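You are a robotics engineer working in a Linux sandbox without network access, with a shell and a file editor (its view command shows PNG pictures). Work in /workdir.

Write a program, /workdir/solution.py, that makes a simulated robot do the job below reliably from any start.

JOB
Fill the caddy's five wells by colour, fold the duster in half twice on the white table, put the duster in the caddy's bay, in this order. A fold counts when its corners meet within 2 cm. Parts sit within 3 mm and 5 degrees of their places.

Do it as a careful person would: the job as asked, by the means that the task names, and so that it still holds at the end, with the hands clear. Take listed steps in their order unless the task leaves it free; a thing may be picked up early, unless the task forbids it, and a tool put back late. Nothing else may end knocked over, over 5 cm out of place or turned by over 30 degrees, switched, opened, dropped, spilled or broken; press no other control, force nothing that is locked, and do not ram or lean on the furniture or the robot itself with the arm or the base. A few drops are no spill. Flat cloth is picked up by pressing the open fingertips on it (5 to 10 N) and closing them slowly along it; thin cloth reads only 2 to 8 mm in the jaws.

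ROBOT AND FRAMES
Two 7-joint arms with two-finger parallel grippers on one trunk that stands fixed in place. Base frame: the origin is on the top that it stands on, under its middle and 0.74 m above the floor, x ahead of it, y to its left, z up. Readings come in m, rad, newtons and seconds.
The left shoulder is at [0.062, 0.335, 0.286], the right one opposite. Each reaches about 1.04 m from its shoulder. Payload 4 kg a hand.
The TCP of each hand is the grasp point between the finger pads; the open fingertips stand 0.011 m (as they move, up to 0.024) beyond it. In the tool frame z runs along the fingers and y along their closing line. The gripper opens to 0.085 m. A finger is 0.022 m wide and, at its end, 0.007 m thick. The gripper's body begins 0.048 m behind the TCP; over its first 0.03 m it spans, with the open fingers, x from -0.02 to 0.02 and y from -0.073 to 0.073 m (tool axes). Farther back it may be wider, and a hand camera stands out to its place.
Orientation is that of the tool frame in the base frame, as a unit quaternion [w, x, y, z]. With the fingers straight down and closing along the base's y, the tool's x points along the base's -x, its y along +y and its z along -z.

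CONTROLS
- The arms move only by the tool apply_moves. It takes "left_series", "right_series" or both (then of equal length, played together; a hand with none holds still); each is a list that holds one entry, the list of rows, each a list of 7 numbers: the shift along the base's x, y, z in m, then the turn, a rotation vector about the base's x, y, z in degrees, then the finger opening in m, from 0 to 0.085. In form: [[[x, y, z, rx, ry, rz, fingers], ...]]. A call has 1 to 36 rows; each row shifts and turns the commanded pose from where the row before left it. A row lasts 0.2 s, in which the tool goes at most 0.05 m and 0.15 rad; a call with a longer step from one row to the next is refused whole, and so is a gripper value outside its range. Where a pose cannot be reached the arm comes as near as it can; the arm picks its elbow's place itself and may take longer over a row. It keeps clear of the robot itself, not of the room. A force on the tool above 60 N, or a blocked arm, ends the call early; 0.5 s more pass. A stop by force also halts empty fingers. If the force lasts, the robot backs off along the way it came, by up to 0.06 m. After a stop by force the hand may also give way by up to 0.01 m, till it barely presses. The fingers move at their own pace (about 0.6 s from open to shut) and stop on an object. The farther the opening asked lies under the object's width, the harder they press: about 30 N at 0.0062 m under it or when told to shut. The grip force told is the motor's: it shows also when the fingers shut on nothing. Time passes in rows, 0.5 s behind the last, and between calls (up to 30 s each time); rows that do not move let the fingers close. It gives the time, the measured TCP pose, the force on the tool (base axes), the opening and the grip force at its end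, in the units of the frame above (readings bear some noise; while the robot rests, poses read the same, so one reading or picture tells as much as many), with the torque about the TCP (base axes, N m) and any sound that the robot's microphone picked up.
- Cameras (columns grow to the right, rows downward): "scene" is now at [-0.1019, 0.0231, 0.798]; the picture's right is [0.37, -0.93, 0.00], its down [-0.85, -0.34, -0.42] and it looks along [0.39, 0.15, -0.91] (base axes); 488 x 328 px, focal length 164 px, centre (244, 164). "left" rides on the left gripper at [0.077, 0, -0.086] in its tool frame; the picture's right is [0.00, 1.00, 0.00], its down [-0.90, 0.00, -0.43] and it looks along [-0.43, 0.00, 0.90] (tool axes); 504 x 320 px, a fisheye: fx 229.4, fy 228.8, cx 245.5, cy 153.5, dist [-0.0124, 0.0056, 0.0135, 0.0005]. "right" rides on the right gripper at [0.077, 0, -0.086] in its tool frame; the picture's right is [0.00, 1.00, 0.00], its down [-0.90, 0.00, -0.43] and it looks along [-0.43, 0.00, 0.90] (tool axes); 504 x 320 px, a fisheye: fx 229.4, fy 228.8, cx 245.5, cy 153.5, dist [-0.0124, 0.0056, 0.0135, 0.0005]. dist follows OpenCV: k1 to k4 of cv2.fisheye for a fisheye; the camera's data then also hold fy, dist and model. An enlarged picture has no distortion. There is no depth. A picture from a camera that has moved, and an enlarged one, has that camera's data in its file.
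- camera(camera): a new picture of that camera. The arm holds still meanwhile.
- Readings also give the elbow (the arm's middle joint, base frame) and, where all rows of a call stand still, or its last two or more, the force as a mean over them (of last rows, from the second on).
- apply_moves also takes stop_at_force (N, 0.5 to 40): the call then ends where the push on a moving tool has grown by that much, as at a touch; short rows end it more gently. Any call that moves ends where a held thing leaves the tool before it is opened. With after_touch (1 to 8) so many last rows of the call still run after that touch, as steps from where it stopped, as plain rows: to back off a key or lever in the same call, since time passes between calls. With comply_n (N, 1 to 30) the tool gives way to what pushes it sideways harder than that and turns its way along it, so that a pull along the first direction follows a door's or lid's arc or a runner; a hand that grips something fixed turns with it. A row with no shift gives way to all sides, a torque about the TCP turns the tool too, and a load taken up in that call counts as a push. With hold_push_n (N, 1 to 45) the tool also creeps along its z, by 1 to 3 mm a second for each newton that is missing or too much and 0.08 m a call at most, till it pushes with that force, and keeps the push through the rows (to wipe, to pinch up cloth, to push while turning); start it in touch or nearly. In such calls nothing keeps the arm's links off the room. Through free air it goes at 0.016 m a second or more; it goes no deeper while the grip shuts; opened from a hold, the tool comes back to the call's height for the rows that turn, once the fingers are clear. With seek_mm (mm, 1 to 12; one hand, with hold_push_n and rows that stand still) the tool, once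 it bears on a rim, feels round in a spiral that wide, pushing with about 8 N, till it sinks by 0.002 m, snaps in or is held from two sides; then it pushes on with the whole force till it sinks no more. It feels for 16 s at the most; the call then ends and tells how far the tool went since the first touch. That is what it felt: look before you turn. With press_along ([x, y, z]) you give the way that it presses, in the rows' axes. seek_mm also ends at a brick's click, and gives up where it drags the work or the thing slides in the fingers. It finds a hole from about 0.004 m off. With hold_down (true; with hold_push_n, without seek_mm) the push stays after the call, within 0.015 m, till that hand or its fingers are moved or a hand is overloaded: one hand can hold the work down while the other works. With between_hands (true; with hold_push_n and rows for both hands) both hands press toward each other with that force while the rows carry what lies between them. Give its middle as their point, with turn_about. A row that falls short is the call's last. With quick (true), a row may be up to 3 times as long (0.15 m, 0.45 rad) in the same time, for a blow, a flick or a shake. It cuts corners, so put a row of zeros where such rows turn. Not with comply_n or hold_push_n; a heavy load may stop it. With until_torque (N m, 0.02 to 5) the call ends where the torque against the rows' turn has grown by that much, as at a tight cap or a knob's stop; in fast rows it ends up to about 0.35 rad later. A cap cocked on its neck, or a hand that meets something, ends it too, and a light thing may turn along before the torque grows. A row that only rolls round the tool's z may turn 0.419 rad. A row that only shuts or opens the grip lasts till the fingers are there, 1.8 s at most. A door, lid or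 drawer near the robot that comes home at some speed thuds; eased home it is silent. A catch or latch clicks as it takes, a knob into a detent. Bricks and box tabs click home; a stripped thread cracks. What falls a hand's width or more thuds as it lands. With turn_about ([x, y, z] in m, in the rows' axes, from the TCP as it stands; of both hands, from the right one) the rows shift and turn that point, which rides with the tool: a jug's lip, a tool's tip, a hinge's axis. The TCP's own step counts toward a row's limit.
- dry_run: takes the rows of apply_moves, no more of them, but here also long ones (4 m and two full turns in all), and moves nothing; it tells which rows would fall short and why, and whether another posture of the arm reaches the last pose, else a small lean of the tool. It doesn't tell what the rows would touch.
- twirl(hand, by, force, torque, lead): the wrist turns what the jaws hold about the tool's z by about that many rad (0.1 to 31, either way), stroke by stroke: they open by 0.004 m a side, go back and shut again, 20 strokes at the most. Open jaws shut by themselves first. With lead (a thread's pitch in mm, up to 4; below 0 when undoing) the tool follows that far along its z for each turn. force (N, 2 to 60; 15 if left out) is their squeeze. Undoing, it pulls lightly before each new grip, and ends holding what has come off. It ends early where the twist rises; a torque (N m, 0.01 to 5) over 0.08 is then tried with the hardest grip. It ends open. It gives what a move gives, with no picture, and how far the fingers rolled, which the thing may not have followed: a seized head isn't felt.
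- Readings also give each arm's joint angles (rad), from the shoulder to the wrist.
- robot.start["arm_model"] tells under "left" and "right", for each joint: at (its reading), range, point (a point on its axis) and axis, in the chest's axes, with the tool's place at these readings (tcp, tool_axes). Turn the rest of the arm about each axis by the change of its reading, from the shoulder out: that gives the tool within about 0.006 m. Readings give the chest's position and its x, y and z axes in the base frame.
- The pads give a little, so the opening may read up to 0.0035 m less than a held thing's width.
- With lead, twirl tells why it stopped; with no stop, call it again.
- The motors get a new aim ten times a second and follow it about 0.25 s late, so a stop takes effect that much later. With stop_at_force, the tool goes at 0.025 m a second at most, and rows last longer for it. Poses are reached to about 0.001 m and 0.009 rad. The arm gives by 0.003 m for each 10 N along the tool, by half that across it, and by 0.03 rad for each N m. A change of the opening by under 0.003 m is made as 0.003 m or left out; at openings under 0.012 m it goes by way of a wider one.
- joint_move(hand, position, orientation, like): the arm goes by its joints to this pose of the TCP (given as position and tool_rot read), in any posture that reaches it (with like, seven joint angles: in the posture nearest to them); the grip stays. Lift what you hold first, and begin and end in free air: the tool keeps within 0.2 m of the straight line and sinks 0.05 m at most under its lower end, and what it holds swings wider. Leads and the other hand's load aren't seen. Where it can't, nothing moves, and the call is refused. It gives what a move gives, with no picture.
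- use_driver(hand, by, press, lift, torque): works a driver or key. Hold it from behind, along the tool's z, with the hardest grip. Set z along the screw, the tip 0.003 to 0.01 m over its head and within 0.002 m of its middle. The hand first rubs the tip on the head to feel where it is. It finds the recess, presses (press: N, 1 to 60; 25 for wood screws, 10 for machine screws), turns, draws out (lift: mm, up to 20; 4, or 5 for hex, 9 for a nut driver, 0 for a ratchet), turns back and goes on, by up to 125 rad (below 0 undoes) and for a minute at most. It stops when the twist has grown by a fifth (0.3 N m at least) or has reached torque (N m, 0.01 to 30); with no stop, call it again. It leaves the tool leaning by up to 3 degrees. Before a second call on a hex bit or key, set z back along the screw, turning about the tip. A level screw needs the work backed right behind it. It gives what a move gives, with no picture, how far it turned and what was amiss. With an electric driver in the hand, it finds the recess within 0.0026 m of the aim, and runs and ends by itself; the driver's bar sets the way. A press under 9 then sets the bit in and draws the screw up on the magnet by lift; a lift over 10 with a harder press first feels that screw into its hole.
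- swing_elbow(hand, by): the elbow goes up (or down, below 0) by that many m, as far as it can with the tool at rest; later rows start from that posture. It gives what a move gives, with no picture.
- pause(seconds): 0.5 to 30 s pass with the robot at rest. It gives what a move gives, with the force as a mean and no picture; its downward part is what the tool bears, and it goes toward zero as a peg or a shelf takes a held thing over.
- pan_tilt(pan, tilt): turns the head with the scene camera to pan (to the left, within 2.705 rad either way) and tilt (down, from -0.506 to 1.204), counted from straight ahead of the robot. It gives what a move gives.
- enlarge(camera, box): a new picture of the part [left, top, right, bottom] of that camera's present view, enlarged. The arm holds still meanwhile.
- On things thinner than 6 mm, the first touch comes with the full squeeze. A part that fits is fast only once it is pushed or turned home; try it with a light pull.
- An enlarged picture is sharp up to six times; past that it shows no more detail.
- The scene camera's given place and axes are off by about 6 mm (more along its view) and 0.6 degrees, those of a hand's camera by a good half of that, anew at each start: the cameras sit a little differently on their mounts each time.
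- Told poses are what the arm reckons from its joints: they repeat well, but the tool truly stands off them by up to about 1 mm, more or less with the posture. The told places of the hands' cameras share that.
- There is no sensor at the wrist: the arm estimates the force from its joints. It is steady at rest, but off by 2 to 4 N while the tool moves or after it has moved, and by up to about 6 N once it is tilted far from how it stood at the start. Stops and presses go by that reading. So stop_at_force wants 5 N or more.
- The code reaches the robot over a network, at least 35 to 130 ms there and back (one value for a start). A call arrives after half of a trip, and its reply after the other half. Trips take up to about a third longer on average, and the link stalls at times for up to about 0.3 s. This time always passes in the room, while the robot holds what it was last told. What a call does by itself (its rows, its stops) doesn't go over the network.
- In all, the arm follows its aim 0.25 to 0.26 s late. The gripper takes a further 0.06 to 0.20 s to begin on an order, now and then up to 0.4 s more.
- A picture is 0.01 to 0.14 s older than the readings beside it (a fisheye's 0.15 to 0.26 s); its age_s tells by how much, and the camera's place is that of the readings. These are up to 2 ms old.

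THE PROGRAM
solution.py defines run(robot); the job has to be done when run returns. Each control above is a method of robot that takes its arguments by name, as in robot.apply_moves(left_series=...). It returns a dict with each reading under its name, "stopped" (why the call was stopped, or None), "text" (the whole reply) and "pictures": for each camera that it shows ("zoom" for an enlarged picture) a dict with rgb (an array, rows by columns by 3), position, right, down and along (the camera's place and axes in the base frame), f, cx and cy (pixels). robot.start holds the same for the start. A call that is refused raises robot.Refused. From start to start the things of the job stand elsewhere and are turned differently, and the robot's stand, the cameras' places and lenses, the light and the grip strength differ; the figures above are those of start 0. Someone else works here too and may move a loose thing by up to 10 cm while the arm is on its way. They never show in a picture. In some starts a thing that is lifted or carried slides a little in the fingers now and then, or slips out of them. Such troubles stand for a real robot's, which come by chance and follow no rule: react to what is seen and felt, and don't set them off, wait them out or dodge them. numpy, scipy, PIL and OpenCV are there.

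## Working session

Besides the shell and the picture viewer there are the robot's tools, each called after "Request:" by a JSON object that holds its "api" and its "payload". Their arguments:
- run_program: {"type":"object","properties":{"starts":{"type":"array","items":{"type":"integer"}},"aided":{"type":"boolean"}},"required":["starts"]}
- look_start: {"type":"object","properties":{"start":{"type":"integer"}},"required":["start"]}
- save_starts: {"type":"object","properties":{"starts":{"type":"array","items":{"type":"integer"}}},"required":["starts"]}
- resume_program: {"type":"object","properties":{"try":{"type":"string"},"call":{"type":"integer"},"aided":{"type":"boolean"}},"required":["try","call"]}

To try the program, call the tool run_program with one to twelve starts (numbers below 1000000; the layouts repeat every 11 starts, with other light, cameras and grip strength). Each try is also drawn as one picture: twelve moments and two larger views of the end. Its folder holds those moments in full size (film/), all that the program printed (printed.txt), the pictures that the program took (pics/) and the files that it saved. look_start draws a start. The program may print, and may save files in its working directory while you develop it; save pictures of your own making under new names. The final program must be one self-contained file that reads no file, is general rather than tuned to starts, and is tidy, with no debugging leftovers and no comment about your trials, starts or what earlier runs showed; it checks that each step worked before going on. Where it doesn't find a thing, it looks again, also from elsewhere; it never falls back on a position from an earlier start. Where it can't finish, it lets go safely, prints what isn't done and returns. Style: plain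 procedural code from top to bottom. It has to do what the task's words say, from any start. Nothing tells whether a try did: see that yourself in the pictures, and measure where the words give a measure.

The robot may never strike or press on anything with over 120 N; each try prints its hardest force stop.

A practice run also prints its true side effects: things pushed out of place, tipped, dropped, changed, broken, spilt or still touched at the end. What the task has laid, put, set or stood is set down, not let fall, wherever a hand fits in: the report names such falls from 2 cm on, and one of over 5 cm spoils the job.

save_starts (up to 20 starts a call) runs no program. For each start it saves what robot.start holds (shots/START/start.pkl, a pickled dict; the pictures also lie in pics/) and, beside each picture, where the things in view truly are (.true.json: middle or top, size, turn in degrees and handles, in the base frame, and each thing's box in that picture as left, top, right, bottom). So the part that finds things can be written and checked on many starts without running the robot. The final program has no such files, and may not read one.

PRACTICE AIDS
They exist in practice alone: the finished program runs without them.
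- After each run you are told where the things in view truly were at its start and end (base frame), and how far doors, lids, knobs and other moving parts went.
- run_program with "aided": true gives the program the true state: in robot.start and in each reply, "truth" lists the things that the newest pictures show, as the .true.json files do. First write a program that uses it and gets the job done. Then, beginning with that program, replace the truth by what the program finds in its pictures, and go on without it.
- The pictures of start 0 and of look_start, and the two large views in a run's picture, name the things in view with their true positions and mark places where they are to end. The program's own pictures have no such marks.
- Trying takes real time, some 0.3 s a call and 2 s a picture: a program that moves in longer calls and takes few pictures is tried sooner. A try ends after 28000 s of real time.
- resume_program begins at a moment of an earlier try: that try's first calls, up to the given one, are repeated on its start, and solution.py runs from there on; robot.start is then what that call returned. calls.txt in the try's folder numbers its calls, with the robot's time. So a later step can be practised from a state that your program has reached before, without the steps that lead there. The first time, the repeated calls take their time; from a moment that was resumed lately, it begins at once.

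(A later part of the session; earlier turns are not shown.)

```bash
cd /workdir; python3 dev/seq.py 067; cat dev/seq.py dev/tw.py dev/q1.py dev/resume.py
```

```text
067_start0 STOP(drop) STOP(drop) 166s] wall 131 cpu 5

067_start1 STOP(?) STOP(?) 246s] V450 | 1:0.2 h P128 | 2:0.27 c P26 | 3:0.43 h0+c45/120 P32,29 | 4:0.57 c45+c45/197 P26,0 | 5:0.6 c45+c45/197 P19,48 | 6:0.95 RFF c45+c45/203 P0,29 | 7:0.94 RFF c0+c45/192 P26,29 | 8:0.94 FFRF STOP(drop) | 9:0.97 FFFF P48,26 | 10:0.51 N1FF P32 cl cl cl038 | 11:0.31 c P26 | 12:0.24 h90+h0/75 P61,67 | 13:0.45 h0+h0/140 P61,26 | 14:0.71 c45+h45/61 P48,61 STOP(drop) LAIDX | 15:0.28 h P38 | 16:0.31 1012s] wall 1415 cpu 38

067_start2 STOP(drop) STOP(?) STOP(?) 149s] wall 103 cpu 5

067_start3 264s] V451 | 1:0.2 h0 P73 | 2:0.3 h0+h90/75 P38,73 | 3:0.38 c P28 | 4:0.45 c P38 | 5:0.46 c P3 | 6:0.42 c P35 | 7:0.49 c P0 | 8:0.46 c P0 | 9:0.44 c P32 | 10:0.42 c P10 | 11:0.53 h90+h0/69 P88,66 | 12:0.59 h0+h0/106 P63,32 | 13:0.53 c P35 | 14:0.58 c P35 | 15:0.53 h0+c45/116 P73,28 | 16:0.64 c45+h0/132 P32,38 PARK | 17:0.76 h0+c45/108 P28,32 | 18:0.7 1025s] wall 1433 cpu 42

067_start4 234s] V00 | 1:0.24 c P40 | 2:0.63 c90+h0/71 P40,28 | 3:0.51 h0+h0/116 P28,24 | 4:0.54 c P56 | 5:0.49 h0+h90/195 P28,24 | 6:0.64 c0+h0/106 P44,12 STOP(drop) LAIDX PARK | 7:0.38 h0+h0/64 P28,56 | 8:0.25 h0 P32 | 9:0.33 c0 P44 | 10:0.32 h P64 | 11:0.39 h0 P72 STOP(drop) LAIDX | 12:0.39 h0 P68 | 13:0.37 c P20 | 14:0.33 c P24 | 15:0.38 h45+h0/126 P64,64 | 16:0.63 h0+c0/108 | 17:0.63 h45+c0/112 P24,28 | 18:0.74 1060s] wall 1550 cpu 90

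067_start5 STOP(drop) STOP(drop) 270s] V450 | 1:0.22 h P64 LAIDX | 2:0.2 c P52 | 3:0.42 h0+c90/79 STOP(drop) P4,24 | 4:0.41 h0+c90/81 P20,24 STOP(force) | 5:0.51 c45+c45/179 P24,20 | 6:0.48 h0+c45/152 | 7:0.48 h0+c0/146 | 8:0.48 h0+c90/181 | 9:0.48 c45+h0/124 | 10:0.48 c0+h0/120 | 11:0.48 c90+h0/151 P60,32 | 12:0.77 c45+h0/148 P0,27 | 13:0.72 h0+c45/118 | 14:0.72 c0+h0/64 P24,32 LAIDX | 15:0.28 c P64 | 16:0.43 h0+c90/97 P24,27 LAIDX | 17:0.55 h0+c45/104 | 18:0.55 h0+c0/100 | 19:0.55 h0+c45/94 | 20:0.55 h0+c90/121 | 21:0.55 h0+h90/67 | 22:0.55 h0+c0/90 P52,24 LAIDX | 23:0.33 1039s] wall 1314 cpu 56

067_start6 STOP(drop) 249s] V01 | 1:0.21 h | 2:0.21 c P36 | 3:0.21 c P77 | 4:0.4 c P43 | 5:0.44 c P29 | 6:0.43 c0+h90/169 P79,79 STOP(drop) LAIDX | 7:0.26 h0 P36 | 8:0.22 h P108 | 9:0.38 c0+h90/65 P48,101 STOP(force) | 10:0.31 c P31 | 11:0.43 h0+h0/138 P65,36 | 12:0.34 h0 P29 | 13:0.51 h90+h90/78 P77,19 | 14:0.42 c0+c0/126 P31,31 | 15:0.74 h0+h0/92 P31,60 | 16:0.65 c0+c0/122 P91,41 STOP(drop) | 17:0.71 c0+h0/166 P67,41 | 18:0.81 1031s] wall 1580 cpu 46

067_start7 228s] V451 | 1:0.21 h0 P84 | 2:0.41 h0+c45/62 P20,84 STOP(force) | 3:0.31 c P28 | 4:0.45 h0+c45/150 P36,24 | 5:0.79 c45+c45/203 P24,0 | 6:0.8 c0+c45/196 P60,20 LAIDX | 7:0.51 c45+h0/132 P28,44 | 8:0.65 c P20 | 9:0.49 c90+h0/85 P0,68 | 10:0.45 c90+h0/63 P24,44 | 11:0.31 h0 P64 | 12:0.48 h0 P40 | 13:0.23 c P36 | 14:0.28 h0 P24 | 15:0.34 h0 P28 | 16:0.32 h P60 | 17:0.31 996s] wall 1412 cpu 24

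067_start8 264s] V00 | 1:0.21 h P23 | 2:0.28 h P53 STOP(drop) LAIDX | 3:0.27 h P76 | 4:0.31 c P32 | 5:0.44 c P21 | 6:0.47 h90+c0/77 P67,23 LAIDX | 7:0.42 c P8 STOP(drop) LAIDX | 8:0.24 c P53 | 9:0.33 c P63 | 10:0.37 h P40 | 11:0.34 c P61 | 12:0.34 h0+h0/82 P27,23 | 13:0.47 h0+c0/76 P63,44 PARK PARK | 14:0.6 c0+h0/118 P23,21 LAIDX | 15:0.28 c P32 | 16:0.29 c0 P40 | 17:0.27 1063s] wall 1675 cpu 45

067_start9 STOP(drop) 287s] V450 | 1:0.22 c P64 | 2:0.18 c P29 | 3:0.38 c P45 | 4:0.38 h0 P29 | 5:0.3 c P0 | 6:0.31 c P29 | 7:0.4 h45+h0/62 P0,35 | 8:0.37 h0 P88 | 9:0.35 h0 P51 | 10:0.37 h0+h90/73 P83,40 | 11:0.45 c90+h0/65 P40,24 | 12:0.36 h90+c0/105 P29,48 STOP(?) LAIDX PARK | 13:0.29 h0 P24 | 14:0.32 c90+h90/70 P45,19 | 15:0.58 c45+h45/71 | 16:0.58 c45+h0/66 P16,24 | 17:0.57 1045s] wall 1645 cpu 60

067_start10 237s] V01 | 1:0.21 c P68 | 2:0.2 h P23 | 3:0.33 c P44 | 4:0.42 h0 P36 | 5:0.37 h0 P60 | 6:0.29 h90+h90/78 P32,36 | 7:0.34 h P36 | 8:0.23 h P20 | 9:0.3 h0 P32 | 10:0.43 h0 P40 | 11:0.46 h90+h90/76 P20,20 LAIDX | 12:0.31 h P85 | 13:0.26 h P72 | 14:0.23 h P44 | 15:0.25 h P85 | 16:0.25 h0 P8 | 17:0.33 h0 P36 | 18:0.32 1020s] wall 1626 cpu 52

067_start11 237s] V451 | 1:0.18 h P68 | 2:0.21 c P68 | 3:0.41 h0+c45/170 P19,25 | 4:0.79 c45+c45/189 P47,25 | 5:0.93 HFRF h0+c45/176 P56,0 | 6:0.9 RFRF | 7:0.94 FFFF P25,25 | 8:0.51 N1RF | 9:0.51 N1FF P31 P25 | 10:0.42 c90+h45/63 P43,19 STOP(drop) LAIDX | 11:0.47 c45+c45/201 P47,43 | 12:0.46 c45+c45/151 P56,47 | 13:0.47 h45+c45/97 P19,77 | 14:0.37 h0 P37 | 15:0.35 1022s] wall 1549 cpu 41

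import sys,re,glob,os
dirs=[]
for a in sys.argv[1:]: dirs+=sorted([os.path.basename(d) for d in glob.glob('/workdir/runs/'+a+'*')],key=lambda d:(d[:3],int(d.split('start')[1])))
for d in dirs:
    out=[]
    for l in open(f'/workdir/runs/{d}/log.txt'):
        m=re.search(r'TRUE (\d+) seen .*\]\] ([\d.None]+) dist (.*)',l)
        if m: out.append(f"| {m[1]}:{m[2]}")
        elif 'variants' in l: out.append(l.split()[1]+' V'+''.join(l.split()[-2:]))
        elif '] round' in l:
            f=l.split('round ')[1][0]; s=''.join(w[0] for w in re.findall(r"'(\w+)'",l)).upper()
            out.append((f'N{f}' if f!='0' else '')+s)
        elif '] sites' in l:
            ss=re.findall(r'\], -?\d+, (\w+), (\w+), -?\d+\)',l); sp=re.search(r'\)\] (\S+)',l)[1]
            out.append('+'.join(('c' if c=='True' else 'h')+(a if a!='None' else '') for a,c in ss)+('' if sp=='None' else '/%d'%(float(sp)*1000)))
        elif 'clamp' in l: out.append('cl'+l.split()[3][3:])
        elif 'raised' in l: out.append('BAY')
        elif 'STOP' in l: out.append('STOP('+('drop' if 'left the tool' in l else 'force' if 'force' in l else '?')+')')
        elif 'pinched' in l:
            w=[float(x) for x in re.findall(r', ([\d.]+)\)',l)]
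            out.append('P'+','.join('%d'%round(x*1e4) for x in w))
        elif 'laid False' in l: out.append('LAIDX')
        elif 'hard to park' in l: out.append('PARK')
        elif 'END' in l: out.append(l.split()[1]+' wall %d cpu %d'%(float(l.split()[4]),float(l.split()[6])))
    print(d,' '.join(o for o in out if o)); print()
__name__='x'
exec(open('/workdir/dev/tv.py').read())
import re
ims=[]; size=310
for spec in sys.argv[2:]:
    d,ks=spec.split(':'); acts={}; k=0
    for l in open('/workdir/runs/%s/log.txt'%d):
        m=re.search(r'TRUE (\d+) ',l)
        if m: k=int(m[1]); acts[k]=[[],'']
        elif '] sites' in l: acts[k][0]=re.findall(r'\(\[(-?[\d.]+), (-?[\d.]+)\], (-?\d+)',l)
        elif 'pinched' in l: acts[k][1]+=' P'+','.join('%d'%round(float(x)*1e4) for x in re.findall(r', ([\d.]+)\)',l))
        elif '] plan' in l and k: acts[k][1]+=' to%d'%heading([float(x) for x in re.search(r'\[\s*(-?[\d.]+)\s+(-?[\d.]+)\s*\]',l[12:]).groups()])
        elif 'laid False' in l: acts[k][1]+=' X'
    for part in ks.split(','):
      a,b=(part.split('-')+[part])[:2] if '-' in part else (part,part)
      for k in range(int(a),int(b)+1):
        if not os.path.exists('/workdir/runs/%s/s%02d.pk'%(d,k)): continue
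        p,t=loadpk('/workdir/runs/%s/s%02d.pk'%(d,k))
        spots=MAP[duster_patch(p,MAP,0.002)]
        if len(spots)<50: continue
        seen=map_duster(p,spots,0.002); cs=[c for c in seen['corners'] if c['clear']>0.7]
        im=draw(seen,t,cs,'',size=size); mid=seen['places'][seen['patch']].mean(0)
        px=lambda q: tuple(int(round(v)) for v in ((np.asarray(q)[:2]-mid+0.22)/(0.44/size))[::-1])
        for x,y,c in acts.get(k,[[]])[0]:
            c0=np.array([float(x),float(y)]); w=toward(float(c))
            for s,col in ((1,(0,0,0)),(-1,(255,255,255))): cv2.line(im,px(c0+s*w*0.0245-0.011*left_of(w)),px(c0+s*w*0.0245+0.011*left_of(w)),col,3)
        cv2.putText(im,'%s %d %.2f%s'%(d[9:],k,t.get('lies_open',0),acts.get(k,[0,''])[1]),(3,14),0,0.5,(0,255,255),1); ims.append(im)
save('m',grid(ims,int(sys.argv[1])))
__name__='x'
exec(open('/workdir/dev/tv.py').read())
import random,time; random.seed(int(sys.argv[1]))
files=sorted(glob.glob('/workdir/runs/%s*/s*.pk'%(sys.argv[2] if len(sys.argv)>2 else '065_'))); random.shuffle(files)
ims=[]; size=370; rec={}
def pinch(grips,seen,push=7,drifts=None): rec['grips']=grips; rec['drifts']=drifts; return False
def trace(*a):
    if a[0] in('sites','plan'): rec[a[0]]=a[1:]
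    if a[0]=='no plan': rec['no']=rec.get('no',0)+1
def let_go(*a,**k): pass
def move_together(*a,**k): pass
for f in files:
    if int(f[-5:-3])>30: continue
    d=pickle.load(open(os.path.dirname(f)+'/wells.pkl','rb')); S.clear(); S.update(d); S['heap']=np.zeros((0,4)); S['tried']=[]; S['variant']=45*(len(ims)%2)
    p,t=loadpk(f)
    if (from_above(p,p['hsv'][...,2],MAP,0,1)<0.15).sum()>8: continue
    spots=MAP[duster_patch(p,MAP,0.002)]
    if len(spots)<50: continue
    seen=map_duster(p,spots,0.002); rec.clear(); t0=time.time()
    try: spread(seen)
    except Stuck as e: print(e)
    print(f[23:-3],round(time.time()-t0,1),rec.get('no'),rec.get('sites'),rec.get('plan',[0]*4)[1:4])
    im=draw(seen,t,[],'',size=size); mid=seen['places'][seen['patch']].mean(0)
    px=lambda q: tuple(int(round(v)) for v in ((np.asarray(q)[:2]-mid+0.22)/(0.44/size))[::-1])
    for run in hem_runs(seen):
        for q,w,fr in zip(run['points'],run['ways'],run['free']):
            cv2.circle(im,px(q-0.005*left_of(w)),1,(0,0,255) if fr>0.03 else (255,0,255),-1)
    for hand,pose in rec.get('grips',{}).items():
        w=unit(rec['drifts'][hand]); c=fingertips(pose)
        for s,col in ((1,(0,0,0)),(-1,(255,255,255))): cv2.line(im,px(c+s*w*0.0245-0.011*left_of(w)),px(c+s*w*0.0245+0.011*left_of(w)),col,4)
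        cv2.putText(im,hand[0],px(c),0,0.5,(0,255,255),1)
    cv2.putText(im,f[23:-3],(3,14),0,0.5,(0,255,255),1)
    ims.append(im)
    if len(ims)==20: break
save('m',grid(ims,5))

# ---- practice only: go on from a saved state
def restore(robot):
    import glob, pickle
    for f in ["/workdir/runs/" + r for r in open("/workdir/dev/states.txt").read().split()]:
        try: d = pickle.load(open(f, "rb"))
        except Exception: continue
        n = d.get("now")
        if n and abs(n["time_s"] - robot.start["time_s"]) < 4 and all(np.allclose(n[h + "_position"], robot.start[h + "_position"], atol=0.002) for h in HANDS):
            S.clear(); S.update(d); S["robot"] = robot; S["now"] = robot.start
            _T["n"] = d["calls"]; trace("restored", f)
            return
    raise RuntimeError("no state at %s" % robot.start["time_s"])
def run(robot):
    restore(robot)
    try:
        experiment()
    except Stuck as trouble:
        print("Not done:", trouble)
def true_corners():
    return np.array(_T["truth"]["duster"]["own_corners"])
def shot(tag, camera="scene", points=None):
    if points is None and camera == "scene": points = [[x, y, 0] for x in (0.03, 0.5) for y in (-0.33, 0.33)]
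    pic = look(camera, points)
    _T["k"] = _T.get("k", 0) + 1
    cv2.imwrite("s%02d_%s.png" % (_T["k"], tag), pic["rgb"][:, :, ::-1])
    t = _T["truth"].get("duster", {})
    trace("shot", _T["k"], tag, t.get("own_corners"), t.get("lies_open"), t.get("top_z"))
    import pickle
    pickle.dump((tag, {k: v for k, v in pic.items() if k not in ("hsv", "balanced")}, t, S["white"].get(camera)), open("s%02d.pk" % _T["k"], "wb"))
    return pic
def adopt(robot, f):
    import pickle
    d = pickle.load(open("/workdir/runs/" + f + "/end.pkl", "rb"))
    S.clear(); S.update(d); S["robot"] = robot; S["now"] = robot.start
    rest()
    for h in HANDS:
        S["aim"][h] = make_pose((0, 0), 0, 0, opening=S["now"][h + "_width"] if S["now"][h + "_width"] > 0.012 and S["now"][h + "_grip_force"] < 5 else 0.0); resync(h)
def run(robot):
    names = open("/workdir/dev/states.txt").read().split()
    if names[0] == "adopt": adopt(robot, names[1])
    else: restore(robot)
    try:
        experiment()
    except Stuck as trouble:
        print("Not done:", trouble)
```

```bash
cd /workdir; python3 dev/seq.py 065 066 | cut -c1-700; sed -n 1,140p dev/src_065/i_fold.py
```

```text
065_start0 STOP(drop) | 1:0.18 P64 | 2:0.32 | 3:0.41 P20 | 4:0.67 P20,0 | 5:0.65 P20,24 | 6:0.97 | 7:0.98 P24,44 | 8:0.51 | 9:0.51 STOP(drop) | 10:0.51 P36 cl06 | 11:0.27 P68 BAY | 12:0.24 974s] wall 1459 cpu 28

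065_start1 STOP(?) 548s] wall 625 cpu 21

065_start2 | 1:0.21 P25 | 2:0.34 | 3:0.43 | 4:0.38 P21 | 5:0.52 P25,0 | 6:0.52 P0 | 7:0.51 P21 | 8:0.46 | 9:0.39 P51 | 10:0.85 P21,25 STOP(force) | 11:0.92 | 12:0.96 P25,25 | 13:0.5 STOP(drop) | 14:0.5 P32 | 15:0.21 P25 | 16:0.34 P15 | 17:0.47 | 18:0.47 | 19:0.47 P25 | 20:0.37 | 21:0.35 P25 | 22:0.49 | 23:0.49 P61 | 24:0.32 P25 | 25:0.3 P25 | 26:0.23 | 27:0.24 P40 | 28:0.4 P25,21 | 29:0.89 P47,21 | 30:0.9 P11,29 | 31:0.92 | 32:0.96 | 33:0.96 P25,25 | 34:0.5 | 35:0.5 P40 | 36:0.2 P47 | 37:0.24 | 38:0.18 | 39:0.2 | 40:0.22 P40 | 41:0.21 | 42:0.2 | 43:0.14 | 44:0.17 P51 | 45:0.19 | 46:0.21 | 47:0.21 P72 | 48:0.24 P21 | 49:0.4 P44 | 50:0.47 P0,25 | 51:0.47 P11,65 LAIDX 2509s] wall 4728 cpu 137

065_start3 STOP(?) STOP(drop) | 1:0.2 P35 | 2:0.34 | 3:0.35 P24 | 4:0.43 P0 | 5:0.44 P21 | 6:0.34 P32 | 7:0.71 P0 | 8:0.73 P21 | 9:0.37 P24 | 10:0.67 P18,18 | 11:0.39 P66 | 12:0.29 P24 | 13:0.73 P24,28 STOP(drop) LAIDX | 14:0.49 P95 | 15:0.52 | 16:0.45 P0 | 17:0.45 P35 | 18:0.3 | 19:0.29 | 20:0.27 P77 | 21:0.34 P21 | 22:0.31 | 23:0.31 P46 | 24:0.28 P63 | 25:0.4 P32 | 26:0.69 P21 | 27:0.43 | 28:0.27 | 29:0.31 P28 | 30:0.32 P21 | 31:0.45 | 32:0.31 P56 | 33:0.73 P0,53 | 34:0.76 P0,66 | 35:0.76 P63 STOP(drop) LAIDX | 36:0.72 P28 | 37:0.34 | 38:0.36 P73 | 39:0.54 P24 | 40:0.34 | 41:0.35 P28 | 42:0.45 P21 | 43:0.29 | 44:0.33 | 45:0.31 P28 | 46:0.53 P24 | 47:0.32 P77 | 48:0.31 P80 | 49:0.39 | 50:0.

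065_start4 | 1:0.24 P76 | 2:0.35 | 3:0.37 P32 | 4:0.39 P56 | 5:0.27 | 6:0.28 P48 | 7:0.38 P56 | 8:0.46 | 9:0.31 P68 | 10:0.55 P20 | 11:0.36 STOP(drop) LAIDX | 12:0.18 P36 | 13:0.38 | 14:0.38 P32 | 15:0.5 P68 | 16:0.34 | 17:0.38 | 18:0.34 P36 | 19:0.41 P0 | 20:0.42 P36 | 21:0.37 | 22:0.3 P24 | 23:0.88 | 24:0.88 P24,24 STOP(drop) LAIDX | 25:0.47 P44 | 26:0.4 | 27:0.3 | 28:0.41 P64 | 29:0.4 P120 | 30:0.31 | 31:0.36 P32 | 32:0.6 P40 | 33:0.36 P12 | 34:0.47 P108 | 35:0.32 P68 | 36:0.37 P72 | 37:0.33 | 38:0.25 | 39:0.24 P52 | 40:0.5 P0,24 | 41:0.48 P48 | 42:0.57 P12 | 43:0.47 P48,44 | 44:0.93 | 45:0.93 P40,36 | 46:0.5 STOP(drop) | 47:0.5 P48 cl104 | 48:0.28 P32 | 49:0.37 P60 | 50:0.5 P40 | 51:0.38

065_start5 STOP(drop) STOP(drop) STOP(drop) STOP(drop) STOP(?) 459s] wall 481 cpu 17

065_start6 STOP(drop) | 1:0.21 P29 | 2:0.28 P17 | 3:0.45 P31 | 4:0.52 P53 | 5:0.61 P0 | 6:0.64 P19 | 7:0.36 | 8:0.32 P36 | 9:0.47 P77 | 10:0.31 P31 | 11:0.32 P60 | 12:0.25 P67 | 13:0.43 P0 | 14:0.42 P0 | 15:0.41 P65 | 16:0.36 P60 | 17:0.42 P19 | 18:0.35 | 19:0.39 P19 | 20:0.97 STOP(drop) | 21:0.97 P24,60 | 22:0.51 | 23:0.49 P43 cl024 cl048 | 24:0.3 P72 | 25:0.33 P7 STOP(drop) | 26:0.39 P19,0 | 27:0.4 P24,19 | 28:0.36 P72 | 29:0.37 | 30:0.33 | 31:0.32 P60 | 32:0.4 P79 | 33:0.4 P48 | 34:0.33 P41 | 35:0.39 P43 | 36:0.39 P43 | 37:0.35 | 38:0.33 P72 | 39:0.67 P12,24 STOP(drop) LAIDX | 40:0.33 P31 STOP(drop) LAIDX | 41:0.25 P139 | 42:0.28 | 43:0.25 P67 | 44:0.66 P31 | 45:0.32 P43 | 46:0.43 P7,0 | 

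065_start7 | 1:0.21 P48 | 2:0.39 | 3:0.4 | 4:0.41 P48 | 5:0.42 P0 | 6:0.41 P0 | 7:0.41 P20 | 8:0.37 P68 | 9:0.84 | 10:0.9 P36,28 | 11:0.51 | 12:0.51 P36 cl112 | 13:0.29 P0 | 14:0.29 P44 | 15:0.37 | 16:0.29 | 17:0.31 P64 | 18:0.42 P64 | 19:0.29 | 20:0.27 P68 | 21:0.77 P20 | 22:0.34 | 23:0.39 | 24:0.33 P84 | 25:0.61 P20,20 | 26:0.91 | 27:0.91 P0,44 | 28:0.91 P24 | 29:0.56 | 30:0.33 | 31:0.48 P32 | 32:0.52 P8,40 STOP(drop) LAIDX | 33:0.4 P28 | 34:0.42 | 35:0.36 | 36:0.31 P32 | 37:0.4 P32 | 38:0.36 | 39:0.41 P40 | 40:0.51 P24 | 41:0.36 | 42:0.35 | 43:0.27 P84 | 44:0.4 P52 | 45:0.27 | 46:0.29 P36 | 47:0.37 P64 | 48:0.33 P68 | 49:0.67 P64 | 50:0.34 P24 | 51:0.54 P96 | 52:0.26 P0 | 53:0.28 P64 | 54

065_start8 | 1:0.21 P40 | 2:0.31 | 3:0.33 | 4:0.28 P23 | 5:0.48 P0 | 6:0.48 P21 | 7:0.45 P23 | 8:0.84 | 9:0.91 P23,21 | 10:0.5 P21,17 | 11:0.94 STOP(force) | 12:0.97 | 13:0.97 P23,23 | 14:0.5 | 15:0.52 P40 | 16:0.23 P57 | 17:0.24 | 18:0.2 | 19:0.22 | 20:0.23 P23 | 21:0.41 P23 | 22:0.77 P21 | 23:0.3 | 24:0.31 P23 | 25:0.36 P23 | 26:0.26 P0 | 27:0.3 P27 | 28:0.34 P17 | 29:0.44 P32 | 30:0.27 P21 | 31:0.3 P21 | 32:0.34 | 33:0.35 | 34:0.44 P23 | 35:0.48 | 36:0.48 | 37:0.48 | 38:0.48 | 39:0.48 | 40:0.48 P21 | 41:0.32 | 42:0.37 P17 | 43:0.48 P44 | 44:0.32 | 45:0.33 P27 | 46:0.3 P0,67 | 47:0.32 P63 | 48:0.28 | 49:0.2 P32 | 50:0.36 P23 | 51:0.4 | 52:0.58 P23 | 53:0.85 P21 | 54:0.51 | 55:0.36 | 56:0.3

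065_start9 STOP(drop) STOP(drop) 398s] wall 483 cpu 16

065_start10 | 1:0.21 P72 LAIDX LAIDX | 2:0.19 P68 | 3:0.19 | 4:0.19 | 5:0.16 | 6:0.18 P68 | 7:0.38 | 8:0.32 P20 | 9:0.34 P0 | 10:0.35 | 11:0.35 | 12:0.35 | 13:0.35 | 14:0.35 P64 | 15:0.35 P32 | 16:0.47 P29 | 17:0.33 | 18:0.3 | 19:0.25 P32 | 20:0.32 P0,29 | 21:0.3 P29 | 22:0.4 P20 | 23:0.56 P20 | 24:0.34 P72 | 25:0.35 P32 | 26:0.29 P52 | 27:0.44 P23 | 28:0.3 | 29:0.3 | 30:0.35 P56 | 31:0.43 P29 | 32:0.31 | 33:0.3 | 34:0.29 P32 | 35:0.34 P23 | 36:0.3 | 37:0.33 P60 | 38:0.45 | 39:0.45 | 40:0.45 | 41:0.45 | 42:0.45 | 43:0.45 | 44:0.45 | 45:0.45 | 46:0.45 | 47:0.45 | 48:0.45 | 49:0.45 | 50:0.45 1642s] wall 3055 cpu 80

066_start4 | 1:0.51 P BAY BAY 788s] wall 971 cpu 1

# ---------------------------------------------------------------- spreading and folding the duster

def corner_pinch(corner):
    """The pinch that takes a corner: along its diagonal, as far in as it lies smooth."""
    inset = np.clip(corner["depth"] - 0.012, 0.032, 0.042)
    return corner["tip"] + inset * corner["inward"], heading(corner["inward"]), 0.04


def ranked_corners(seen):
    corners = [corner for corner in find_corners(seen) if corner["clear"] > 0.8 and corner["depth"] > 0.021]
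    trace("corners", [(corner["tip"], corner["clear"], corner["bare"], corner["depth"]) for corner in corners])
    return sorted(corners, key=lambda corner: -corner["clear"] - 0.15 * corner["bare"] - 4 * min(corner["depth"], 0.05))


def rim_spots(seen):
    """Places all round the duster's outline that can stand in for corners, the farthest out first."""
    outline, middle = outline_of(seen)[0], seen["places"][seen["patch"]].mean(0)
    spots = []
    for tip in sorted(outline, key=lambda tip: -np.linalg.norm(tip - middle)):
        if all(np.linalg.norm(tip - spot["tip"]) > 0.06 for spot in spots):
            near = seen["places"][seen["patch"] & (np.linalg.norm(seen["places"] - tip, axis=2) < 0.04)]
            spots.append({"tip": tip, "inward": unit(near.mean(0) - tip), "depth": 0.0})
    return spots


def neighbours(a, b):
    """Whether two corners lie as the ends of one outstretched edge do."""
    edge = b["tip"] - a["tip"]
    turns = np.array([wrap(heading(a["inward"]) - heading(edge)), -wrap(heading(b["inward"]) - heading(-edge))])
    return 0.26 < np.linalg.norm(edge) < 0.325 and np.abs(turns - 45 * np.sign(turns[0])).max() < 30


def stretch():
    """Draws the hands apart until the cloth between them is just taut."""
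    def span():
        return np.linalg.norm(fingertips(S["aim"]["left"]) - fingertips(S["aim"]["right"]))

    before, stop = span(), spanned(S["aim"], 0.3)
    if span() < 0.3 and passable(together(S["aim"], [stop]), obstacles(duster=False)):
        move_together(stop, step=0.0025, stop_at_force=5)
        move_together(spanned(S["aim"], span() - 0.01))
    trace("stretched", before, span())


def lay_by_corners(seen, a, b):
    """Takes two neighbouring corners, lets the duster hang from them and draws it out flat; tells if it tried."""
    lead = heading(b["tip"] - a["tip"]) - 90 * np.sign(left_of(b["tip"] - a["tip"]) @ (a["inward"] + b["inward"]))
    for slack in (0, 22, 45):
        plan = plan_lay(pinch_choices(corner_pinch(a), corner_pinch(b), slack=slack), [lead], SHEET, lambda grips: [0, 180])
        if plan:
            if pinch(plan["grips"], seen) and follow(plan):
                let_go(*HANDS, opening=0.035)
            return True
    return False


def take_second_corner(hand, spots, seen):
    """With one corner in the hand, takes one of the spots with the other and lays the duster by both."""
    held = S["aim"][hand]
    for spot in spots:
        choices = [{hand: held, other(hand): pose} for pose in pinch_poses(other(hand), *corner_pinch(spot))]
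        across = heading(spot["tip"] - held[:2]) + 90
        plan = plan_lay([grips for grips in choices if gap_between(grips).min() > 0.01], [across, across + 180], SHEET, lambda grips: [0])
        if plan:
            if pinch({other(hand): plan["grips"][other(hand)]}, seen) and move_together(*plan["stops"][:2], step=0.025):
                stretch()
                plan = plan_lay([dict(S["aim"])], [heading(plan["way"])], SHEET, lambda grips: [heading(plan["way"])]) or plan
                if holding(*HANDS) and follow(plan):
                    let_go(*HANDS, opening=0.035)
            return True
    return False


def draw_out(seen, corner):
    """Lifts the duster by one corner and draws it out long, till a neighbouring corner shows; tells if it tried."""
    plan = plan_lay(pinch_choices(corner_pinch(corner)), [heading(-corner["inward"])], KITE, kite_headings)
    if plan is None or not pinch(plan["grips"], seen):
        return plan is not None
    hand, = plan["grips"]
    for turns in ((180, 135, -135), (90, -90), ()):
        if plan is None or not follow(plan):
            break
        seen, held = see_duster(0.006), S["aim"][hand]
        spots = ranked_corners(seen) + ([] if turns else rim_spots(seen))
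        spots = [spot for spot in spots if 0.17 < np.linalg.norm(spot["tip"] - held[:2]) < 0.3]
        if take_second_corner(hand, spots, seen) or not turns:
            break
        plan = plan_lay([{hand: held}], heading(plan["way"]) + np.array(turns), KITE, kite_headings)
    return True


def spread(seen, skip):
    """Makes one move toward a flat duster: by two corners if they show, else by one, passing over the skip best."""
    corners = ranked_corners(seen)
    pairs = [pair for pair in itertools.combinations(corners, 2) if neighbours(*pair)]
    pairs.sort(key=lambda pair: -min(corner["depth"] + 0.1 * corner["clear"] for corner in pair))
    spots = corners + rim_spots(seen)
    if not (any(lay_by_corners(seen, *pair) for pair in pairs)
            or any(draw_out(seen, spot) for spot in spots[skip:] + spots[:skip])):
        raise Stuck("the duster can't be pinched where it lies")


def corners_ahead(corners, a, b, lead):
    """Those of the corners that lie flat, half a side along lead from the ends a and b of a crease."""
    found = [[corner for corner in corners if corner["bare"] > 0.5 and corner["inward"] @ unit(edge["inward"] - lead) > 0.9
              and np.linalg.norm(edge["spot"] + SIDE / 2 * lead - corner["tip"]) < 0.03] for edge in (a, b)]
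    return [near[0] for near in found if near]


def plan_first_fold(seen):
    """The plan to lift a flat duster by the middles of two facing edges and lay it doubled, its best half below; or None."""
    def leaves_room(stop, way):
        middle, half = np.mean([pose[:2] for pose in stop.values()], axis=0) + 0.01 * way, SIDE / 2 * left_of(way)
        strip = middle + np.array([-half, half, half - SIDE / 2 * way, -half - SIDE / 2 * way])
        return all(ridge_choices(strip + shift) for shift in LEEWAY)

    creases = creases_of(seen)
    corners = find_corners(seen) if creases else []
    back = 180
    ways = [(corners_ahead(corners, a, b, toward(lead)), a, b, lead) for a, b in creases
            for lead in heading(b["spot"] - a["spot"]) + np.array([90, -90])]
    for below, a, b, lead in sorted(ways, key=lambda way: abs(wrap(way[3] - back)) - 360 * len(way[0])):
        choices = pinch_choices(*((edge["spot"] + 0.016 * edge["inward"], lead, 0.04) for edge in (a, b)))
        plan = plan_lay(choices, [lead], STRIP, lambda grips: [back], leaves_room)
        if plan:
            trace("below", len(below))
            return dict(plan, stops=[spanned(stop, SIDE - 0.035) for stop in plan["stops"]], below=below)
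    return None


def first_fold(seen, plan):
    """Makes the first fold; gives the way that its back faces, or None."""
    if pinch(plan["grips"], seen) and follow(plan):
        let_go(*HANDS)
        return {"way": plan["way"]}
    return None


def open_corners(corners):
    """The two corners of the doubled duster at which its own corners lie."""
```

```bash
cd /workdir; for s in 0 2; do echo == $s; tail -32 runs/067_start$s/log.txt | cut -c1-260; done; grep -h "STOP" runs/067*/log.txt | cut -c1-200 | grep -v "left the tool"
```

```text
== 0
[67 90s] survey left purple 0.8574 [0.283  0.2053 0.0125] [0.3931 0.9195 0.    ]
[67 90s] survey left yellow 0.7296 [0.1306 0.4767 0.    ] [0. 0. 1.]
[67 90s] survey left green 0.9028 [0.3411 0.0629 0.    ] [0. 0. 1.]
[67 90s] survey left red 0.9147 [0.2968 0.0575 0.    ] [0. 0. 1.]
[67 90s] survey left blue 0.0 None None
[77 102s] fallen purple ([np.float64(0.2953997428644752), np.float64(0.2345695735331678), np.float64(0.0125), np.float64(66.61128111237203), 90], np.float64(0.9940538096427918)) [np.float64(0.2953997428644752), np.float64(0.2345695735331678), np.float64(0.0125
[77 102s] plan purple stand left
[81 106s] survey left yellow 0.0 None None
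[81 106s] survey left green 0.9013 [0.3411 0.0625 0.    ] [0. 0. 1.]
[81 106s] survey left red 0.7423 [0.2969 0.0571 0.    ] [0. 0. 1.]
[81 106s] survey left blue 0.0 None None
[82 106s] close purple 0.9566 [0.2831 0.2051 0.0125] [0.3946 0.9189 0.    ]
[87 116s] grip True 0.0244 [-0.0005 -0.0001 -0.0001]
[92 124s] held [-0.008  -3.0057] 0.3272 [-0.0096] 0.2891
[96 129s] plan purple well left
[100 134s] survey left yellow 0.0 None None
[100 134s] survey left green 0.934 [0.342  0.0632 0.    ] [0. 0. 1.]
[100 134s] survey left red 0.9254 [0.2976 0.0585 0.    ] [0. 0. 1.]
[100 134s] survey left blue 0.6112 [ 0.1544 -0.2338  0.    ] [0. 0. 1.]
[101 134s] close purple 0.9693 [ 0.3194 -0.0417  0.    ] [0. 0. 1.]
[105 140s] between 0.9579 [ 0.     -0.0001]
[107 143s] grip True 0.0244 [ 0.0002 -0.0003  0.0004]
[110 151s] STOP apply_moves stopped in row 26 (left hand): the held thing left the tool; the commanded pose is now the measured one
[111 152s] slipped purple [ 0.2048  0.3622  0.1117 80.9644 30.1708 -0.1672  0.    ]
[114 155s] survey left purple 0.8785 [0.1412 0.3547 0.0125] [-0.1839 -0.983   0.    ]
[114 155s] survey left yellow 0.0 None None
[114 155s] survey left green 0.7469 [0.3414 0.0614 0.    ] [0. 0. 1.]
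[114 155s] survey left red 0.4708 [0.2939 0.0722 0.012 ] [ 0.1916 -0.9815  0.    ]
[114 155s] survey left blue 0.4608 [-0.1392  0.3782  0.    ] [0. 0. 1.]
[124 166s] fallen purple ([np.float64(0.1354434665160504), np.float64(0.3250494804429898), np.float64(0.0125), np.float64(259.3344251962471), 90], np.float64(1.0052524495124817)) [np.float64(0.1354434665160504), np.float64(0.3250494804429898), np.float64(0.012
[124 166s] plan purple None None
[124 166s] END wall 131.2106 cpu 5.7583
== 2
[55 72s] landmark left green 0.9499 [0.084  0.0226 0.    ]
[56 72s] landmark left red 0.8984 [0.1926 0.0111 0.    ]
[57 72s] landmark left blue 0.9054 [0.303  0.1802 0.    ]
[57 72s] mount left [ 0.0003 -0.0013 -0.0035  0.0011  0.0002 -0.0002]
[57 72s] leaflet [  0.39  -0.34 188.  ] 0.8866 [  0.411   -0.3473 190.1919] 0.425
[57 72s] table 0.605 True
[57 72s] plan purple well right
[63 85s] survey right yellow 0.0 None None
[63 85s] survey right green 0.0 None None
[63 85s] survey right red 0.0 None None
[63 85s] survey right blue 0.9564 [0.3041 0.1812 0.    ] [0. 0. 1.]
[64 85s] close purple 0.9158 [0.1009 0.1895 0.    ] [0. 0. 1.]
[68 92s] between 0.9426 [-0.0002 -0.0003]
[70 94s] grip True 0.0249 [-0.0011  0.0003  0.0002]
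[73 98s] STOP apply_moves stopped in row 4 (right hand): the held thing left the tool; the commanded pose is now the measured one
[74 99s] slipped purple [  0.1676   0.1284   0.1113 -66.1909  12.1006   0.0621   0.    ]
[77 103s] survey right purple 0.8541 [0.1187 0.1821 0.0125] [ 0.6494 -0.7605  0.    ]
[77 103s] survey right yellow 0.0 None None
[77 103s] survey right green 0.9385 [0.0826 0.0212 0.    ] [0. 0. 1.]
[77 103s] survey right red 0.0 None None
[77 103s] survey right blue 0.9312 [0.304  0.1806 0.    ] [0. 0. 1.]
[87 113s] fallen purple ([np.float64(0.1390777484500589), np.float64(0.1585742532742683), np.float64(0.0125), np.float64(310.3391486554165), 90], np.float64(0.9793614435195923)) [np.float64(0.1390777484500589), np.float64(0.1585742532742683), np.float64(0.0125
[87 113s] plan purple stand right
[91 121s] survey right yellow 0.0 None None
[91 121s] survey right green 0.9521 [0.0822 0.0212 0.    ] [0. 0. 1.]
[91 121s] survey right red 0.0 None None
[91 121s] survey right blue 0.937 [0.304  0.1806 0.    ] [0. 0. 1.]
[92 121s] close purple 0.9641 [0.1183 0.1821 0.0125] [ 0.6515 -0.7586  0.    ]
[97 131s] grip True 0.0249 [ 0.0006 -0.0002 -0.0001]
[101 146s] STOP apply_moves stopped in row 27 (right hand): the arm was blocked (upper arm on something outside); the commanded pose is now the measured one
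[103 148s] STOP apply_moves stopped in row 3 (right hand): the arm was blocked (upper arm on something outside); the commanded pose is now the measured one
[104 149s] END wall 103.1208 cpu 5.2321
[97 133s] STOP apply_moves stopped in row 3 (left hand): it sank and bears again, or is held from two sides; the commanded pose is now the measured one
[149 203s] STOP apply_moves stopped in row 3 (left hand): it sank and bears again, or is held from two sides; the commanded pose is now the measured one
[101 146s] STOP apply_moves stopped in row 27 (right hand): the arm was blocked (upper arm on something outside); the commanded pose is now the measured one
[103 148s] STOP apply_moves stopped in row 3 (right hand): the arm was blocked (upper arm on something outside); the commanded pose is now the measured one
[315 458s] STOP apply_moves stopped in row 4 (right hand): the force on the tool passed its limit at 62 N (the readings are from after the stop) (hand on the other arm); the comm
[391 608s] STOP apply_moves stopped in row 4 (left hand): the force on the tool passed its limit at 60 N (the readings are from after the stop) (hand on the other arm); the comma
[225 322s] STOP apply_moves stopped in row 5 (right hand): the force on the tool passed its limit at 65 N (the readings are from after the stop) (hand on the other arm); the comm
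[490 794s] STOP apply_moves stopped in row 23 (left hand): the arm was blocked (forearm on something outside); the commanded pose is now the measured one
```

```bash
cd /workdir; python3 dev/tw.py 6 067_start1:2-6 067_start7:3-6 067_start11:2-5 067_start3:3-7 067_start10:1-6 && echo ok
```

```text
ok
```

View /workdir/pics/m.png

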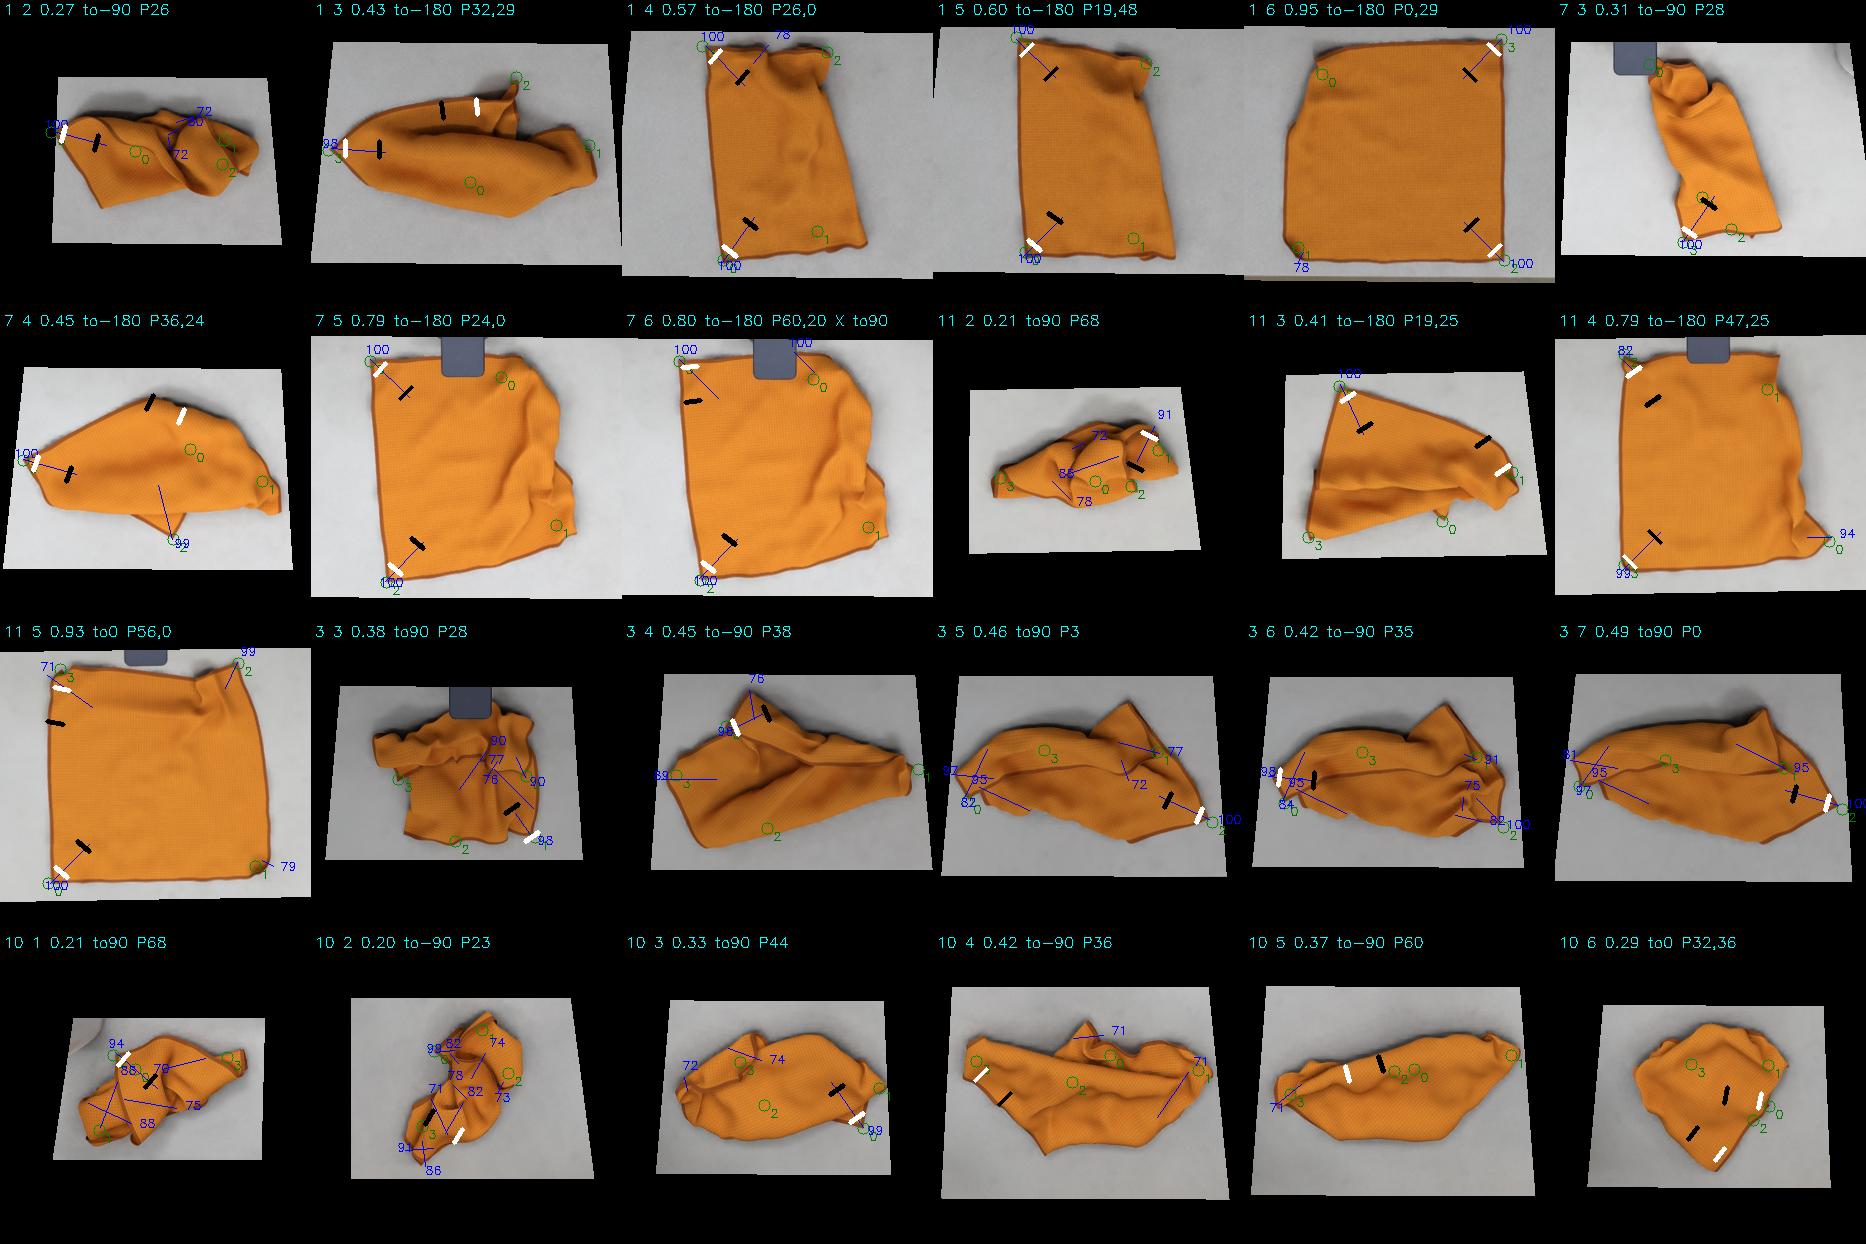

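```bash
cd /workdir; grep -n -B4 "laid False" runs/067*/log.txt | grep -v TRUE | cut -c1-330 | sed 's/runs\/067_//; s/\/log.txt//'
```

```text
start1-213-[520 916s] sites [([0.235, 0.234], -103, 45, True, 14), ([0.17, 0.167], 14, 45, False, -13)] 0.061 20 (0,)
start1-214-[525 929s] unmoved 0 14343
start1-215-[530 937s] pinched [('left', 0.0265, 0.0048), ('right', 0.0255, 0.0061)]
start1-216-[531 938s] STOP apply_moves stopped in row 4 (left hand): the held thing left the tool; the commanded pose is now the measured one
start1:217:[533 940s] laid False [0.0, 0.0026]
--
start10-180-[415 716s] plan 0.0494 -31.2697 [1. 0.] [0.4875 0.    ] {'left': array([-58.7303, -20.    ,   0.    ]), 'right': array([-58.7303,  20.    ,   0.    ])}
start10-181-[415 716s] sites [([0.443, 0.061], 205, 90, False, 6), ([0.388, 0.152], -161, 90, False, 12)] 0.076 0 (-20, 0, 20)
start10-182-[420 727s] unmoved 0 10923
start10-183-[425 736s] pinched [('right', 0.0267, 0.002), ('left', 0.0278, 0.002)]
start10:184:[428 743s] laid False [0.002, 0.002]
--
start11-166-[410 693s] sites [([0.317, 0.079], -90, 90, True, 1), ([0.221, 0.076], -36, 45, False, -8)] 0.0635 0 (-20, 0, 20)
start11-167-[416 709s] unmoved 0 6144
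start11-168-[421 718s] pinched [('left', 0.0281, 0.0043), ('right', 0.0271, 0.0019)]
start11-169-[424 730s] STOP apply_moves stopped in row 29 (right hand): the held thing left the tool; the commanded pose is now the measured one
start11:170:[425 732s] laid False [0.0043, 0.0]
--
start4-149-[318 511s] sites [([0.4, 0.05], 156, 0, True, 10), ([0.256, 0.088], -11, 0, False, -4)] 0.106 20 (0,)
start4-150-[321 523s] unmoved 0 13706
start4-151-[326 532s] pinched [('right', 0.0274, 0.0044), ('left', 0.0255, 0.0012)]
start4-152-[327 534s] STOP apply_moves stopped in row 12 (left hand): the held thing left the tool; the commanded pose is now the measured one
start4:153:[329 536s] laid False [0.0, 0.0024]
--
start4-190-[439 752s] sites [([0.288, 0.166], -117, 0, False, 0)] None 0 (0,)
start4-191-[442 756s] unmoved 0 8286
start4-192-[446 763s] pinched [('left', 0.027, 0.0072)]
start4-193-[447 764s] STOP apply_moves stopped in row 3 (left hand): the held thing left the tool; the commanded pose is now the measured one
start4:194:[449 766s] laid False [0.0]
--
start5-125-[223 274s] plan 0.074 -170.2179 [ 0. -1.] [ 0.258 -0.175] {'right': array([80.6017,  0.    ,  0.    ])}
start5-126-[223 274s] sites [([0.205, 0.229], -9, None, False, 0)] None 0 (0,)
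start5-127-[226 281s] unmoved 0 4685
start5-128-[230 288s] pinched [('right', 0.0305, 0.0064)]
start5:129:[233 297s] laid False [0.0044]
--
start5-236-[488 739s] sites [([0.397, -0.077], 77, 0, True, 8), ([0.408, 0.031], -98, 0, False, 3)] 0.064 0 (-20, 0, 20)
start5-237-[491 750s] unmoved 0 16159
start5-238-[496 757s] pinched [('right', 0.0277, 0.0024), ('left', 0.0264, 0.0032)]
start5-239-[497 762s] NOTE ['right hand out of reach, approached as far as the arm can: row 23 (row 23: joint 1 at its end (1 is at the shoulder); short by 0.025 m and 0.017 rad)']
start5:240:[499 765s] laid False [0.0024, 0.0024]
--
start5-257-[537 840s] sites [([0.202, -0.03], -37, 0, False, 19), ([0.317, -0.068], 77, 90, True, -6)] 0.097 0 (-20, 0, 20)
start5-258-[540 853s] unmoved 0 7135
start5-259-[545 861s] pinched [('left', 0.0259, 0.0024), ('right', 0.0284, 0.0027)]
start5-260-[548 875s] NOTE ['right hand out of reach, approached as far as the arm can: row 27 (row 27: joint 1, 4 at its end (1 is at the shoulder); short by 0.015 m and 0.035 rad)']
start5:261:[549 876s] laid False [0.0024, 0.0024]
--
start5-305-[633 990s] sites [([0.247, -0.067], 7, 0, False, -4), ([0.375, -0.06], -150, 0, True, -27)] 0.09 0 (-20, 0, 20)
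start5-306-[636 996s] unmoved 0 9888
start5-307-[641 1004s] pinched [('left', 0.0263, 0.0052), ('right', 0.0274, 0.0024)]
start5-308-[642 1008s] NOTE ['right hand out of reach, approached as far as the arm can: row 19 (row 19: joint 1 at its end (1 is at the shoulder); short by 0.007 m and 0.0 rad)']
start5:309:[644 1010s] laid False [0.0024, 0.0024]
--
start6-148-[303 446s] sites [([0.27, -0.195], 62, 0, True, 22), ([0.289, -0.015], -167, 90, False, -19)] 0.169 0 (0,)
start6-149-[306 451s] unmoved 0 9629
start6-150-[311 460s] pinched [('right', 0.0268, 0.0079), ('left', 0.0303, 0.0079)]
start6-151-[312 461s] STOP apply_moves stopped in row 4 (right hand): the held thing left the tool; the commanded pose is now the measured one
start6:152:[314 463s] laid False [0.0053, 0.0]
--
start7-144-[318 500s] unmoved 0 17406
start7-145-[322 508s] NOTE ['right hand out of reach, approached as far as the arm can: row 7 (row 7: joint 1 at its end (1 is at the shoulder); short by 0.007 m and 0.0 rad)']
start7-146-[323 509s] pinched [('left', 0.0259, 0.006), ('right', 0.0256, 0.002)]
start7-147-[326 520s] NOTE ['right hand out of reach, approached as far as the arm can: row 21 (row 21: joint 1 at its end (1 is at the shoulder); short by 0.016 m and 0.0 rad)']
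start7:148:[327 522s] laid False [0.0024, 0.002]
--
start8-118-[226 311s] sites [([0.432, 0.074], 187, None, False, 0)] None 0 (0,)
start8-119-[229 319s] unmoved 0 6898
start8-120-[233 325s] pinched [('right', 0.0273, 0.0053)]
start8-121-[234 326s] STOP apply_moves stopped in row 4 (right hand): the held thing left the tool; the commanded pose is now the measured one
start8:122:[236 329s] laid False [0.0]
--
start8-150-[313 474s] plan 0.0401 -18.9688 [1. 0.] [0.5415 0.    ] {'left': array([-161.0312,    0.    ,    0.    ]), 'right': array([-71.0312,  20.    ,   0.    ])}
start8-151-[313 474s] sites [([0.455, 0.143], 203, 90, False, -4), ([0.42, 0.244], -48, 0, True, -23)] 0.077 0 (-20, 0, 20)
start8-152-[318 498s] unmoved 0 11103
start8-153-[323 507s] pinched [('right', 0.0277, 0.0067), ('left', 0.0257, 0.0023)]
start8:154:[326 515s] laid False [0.0023, 0.0021]
--
start8-160-[340 546s] sites [([0.436, 0.152], -75, None, True, 0)] None 0 (0,)
start8-161-[343 551s] unmoved 0 10048
start8-162-[347 558s] pinched [('left', 0.0264, 0.0008)]
start8-163-[348 562s] STOP apply_moves stopped in row 17 (left hand): the held thing left the tool; the commanded pose is now the measured one
start8:164:[350 564s] laid False [0.0]
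--
start8-215-[506 901s] plan 0.1595 26.5009 [-0.97 -0.26] [ 0.1713 -0.0361] {'left': array([-11.5009,  10.    ,   0.    ]), 'right': array([168.4991, -10.    ,   0.    ])}
start8-216-[506 901s] sites [([0.183, 0.119], -125, 0, True, 23), ([0.152, -0.032], 88, 0, False, -10)] 0.118 0 (0,)
start8-217-[509 912s] unmoved 0 5989
start8-218-[514 921s] pinched [('left', 0.0264, 0.0023), ('right', 0.0269, 0.0021)]
start8:219:[517 929s] laid False [0.0021, 0.0021]
--
start9-196-[479 765s] sites [([0.214, 0.09], 86, 90, False, 1), ([0.348, 0.084], -169, 0, True, -14)] 0.105 0 (-20, 0, 20)
start9-197-[484 779s] unmoved 0 1646
start9-198-[489 788s] pinched [('right', 0.0279, 0.0029), ('left', 0.0273, 0.0048)]
start9-199-[490 794s] STOP apply_moves stopped in row 23 (left hand): the arm was blocked (forearm on something outside); the commanded pose is now the measured one
start9:200:[492 796s] laid False [0.0024, 0.0029]
```

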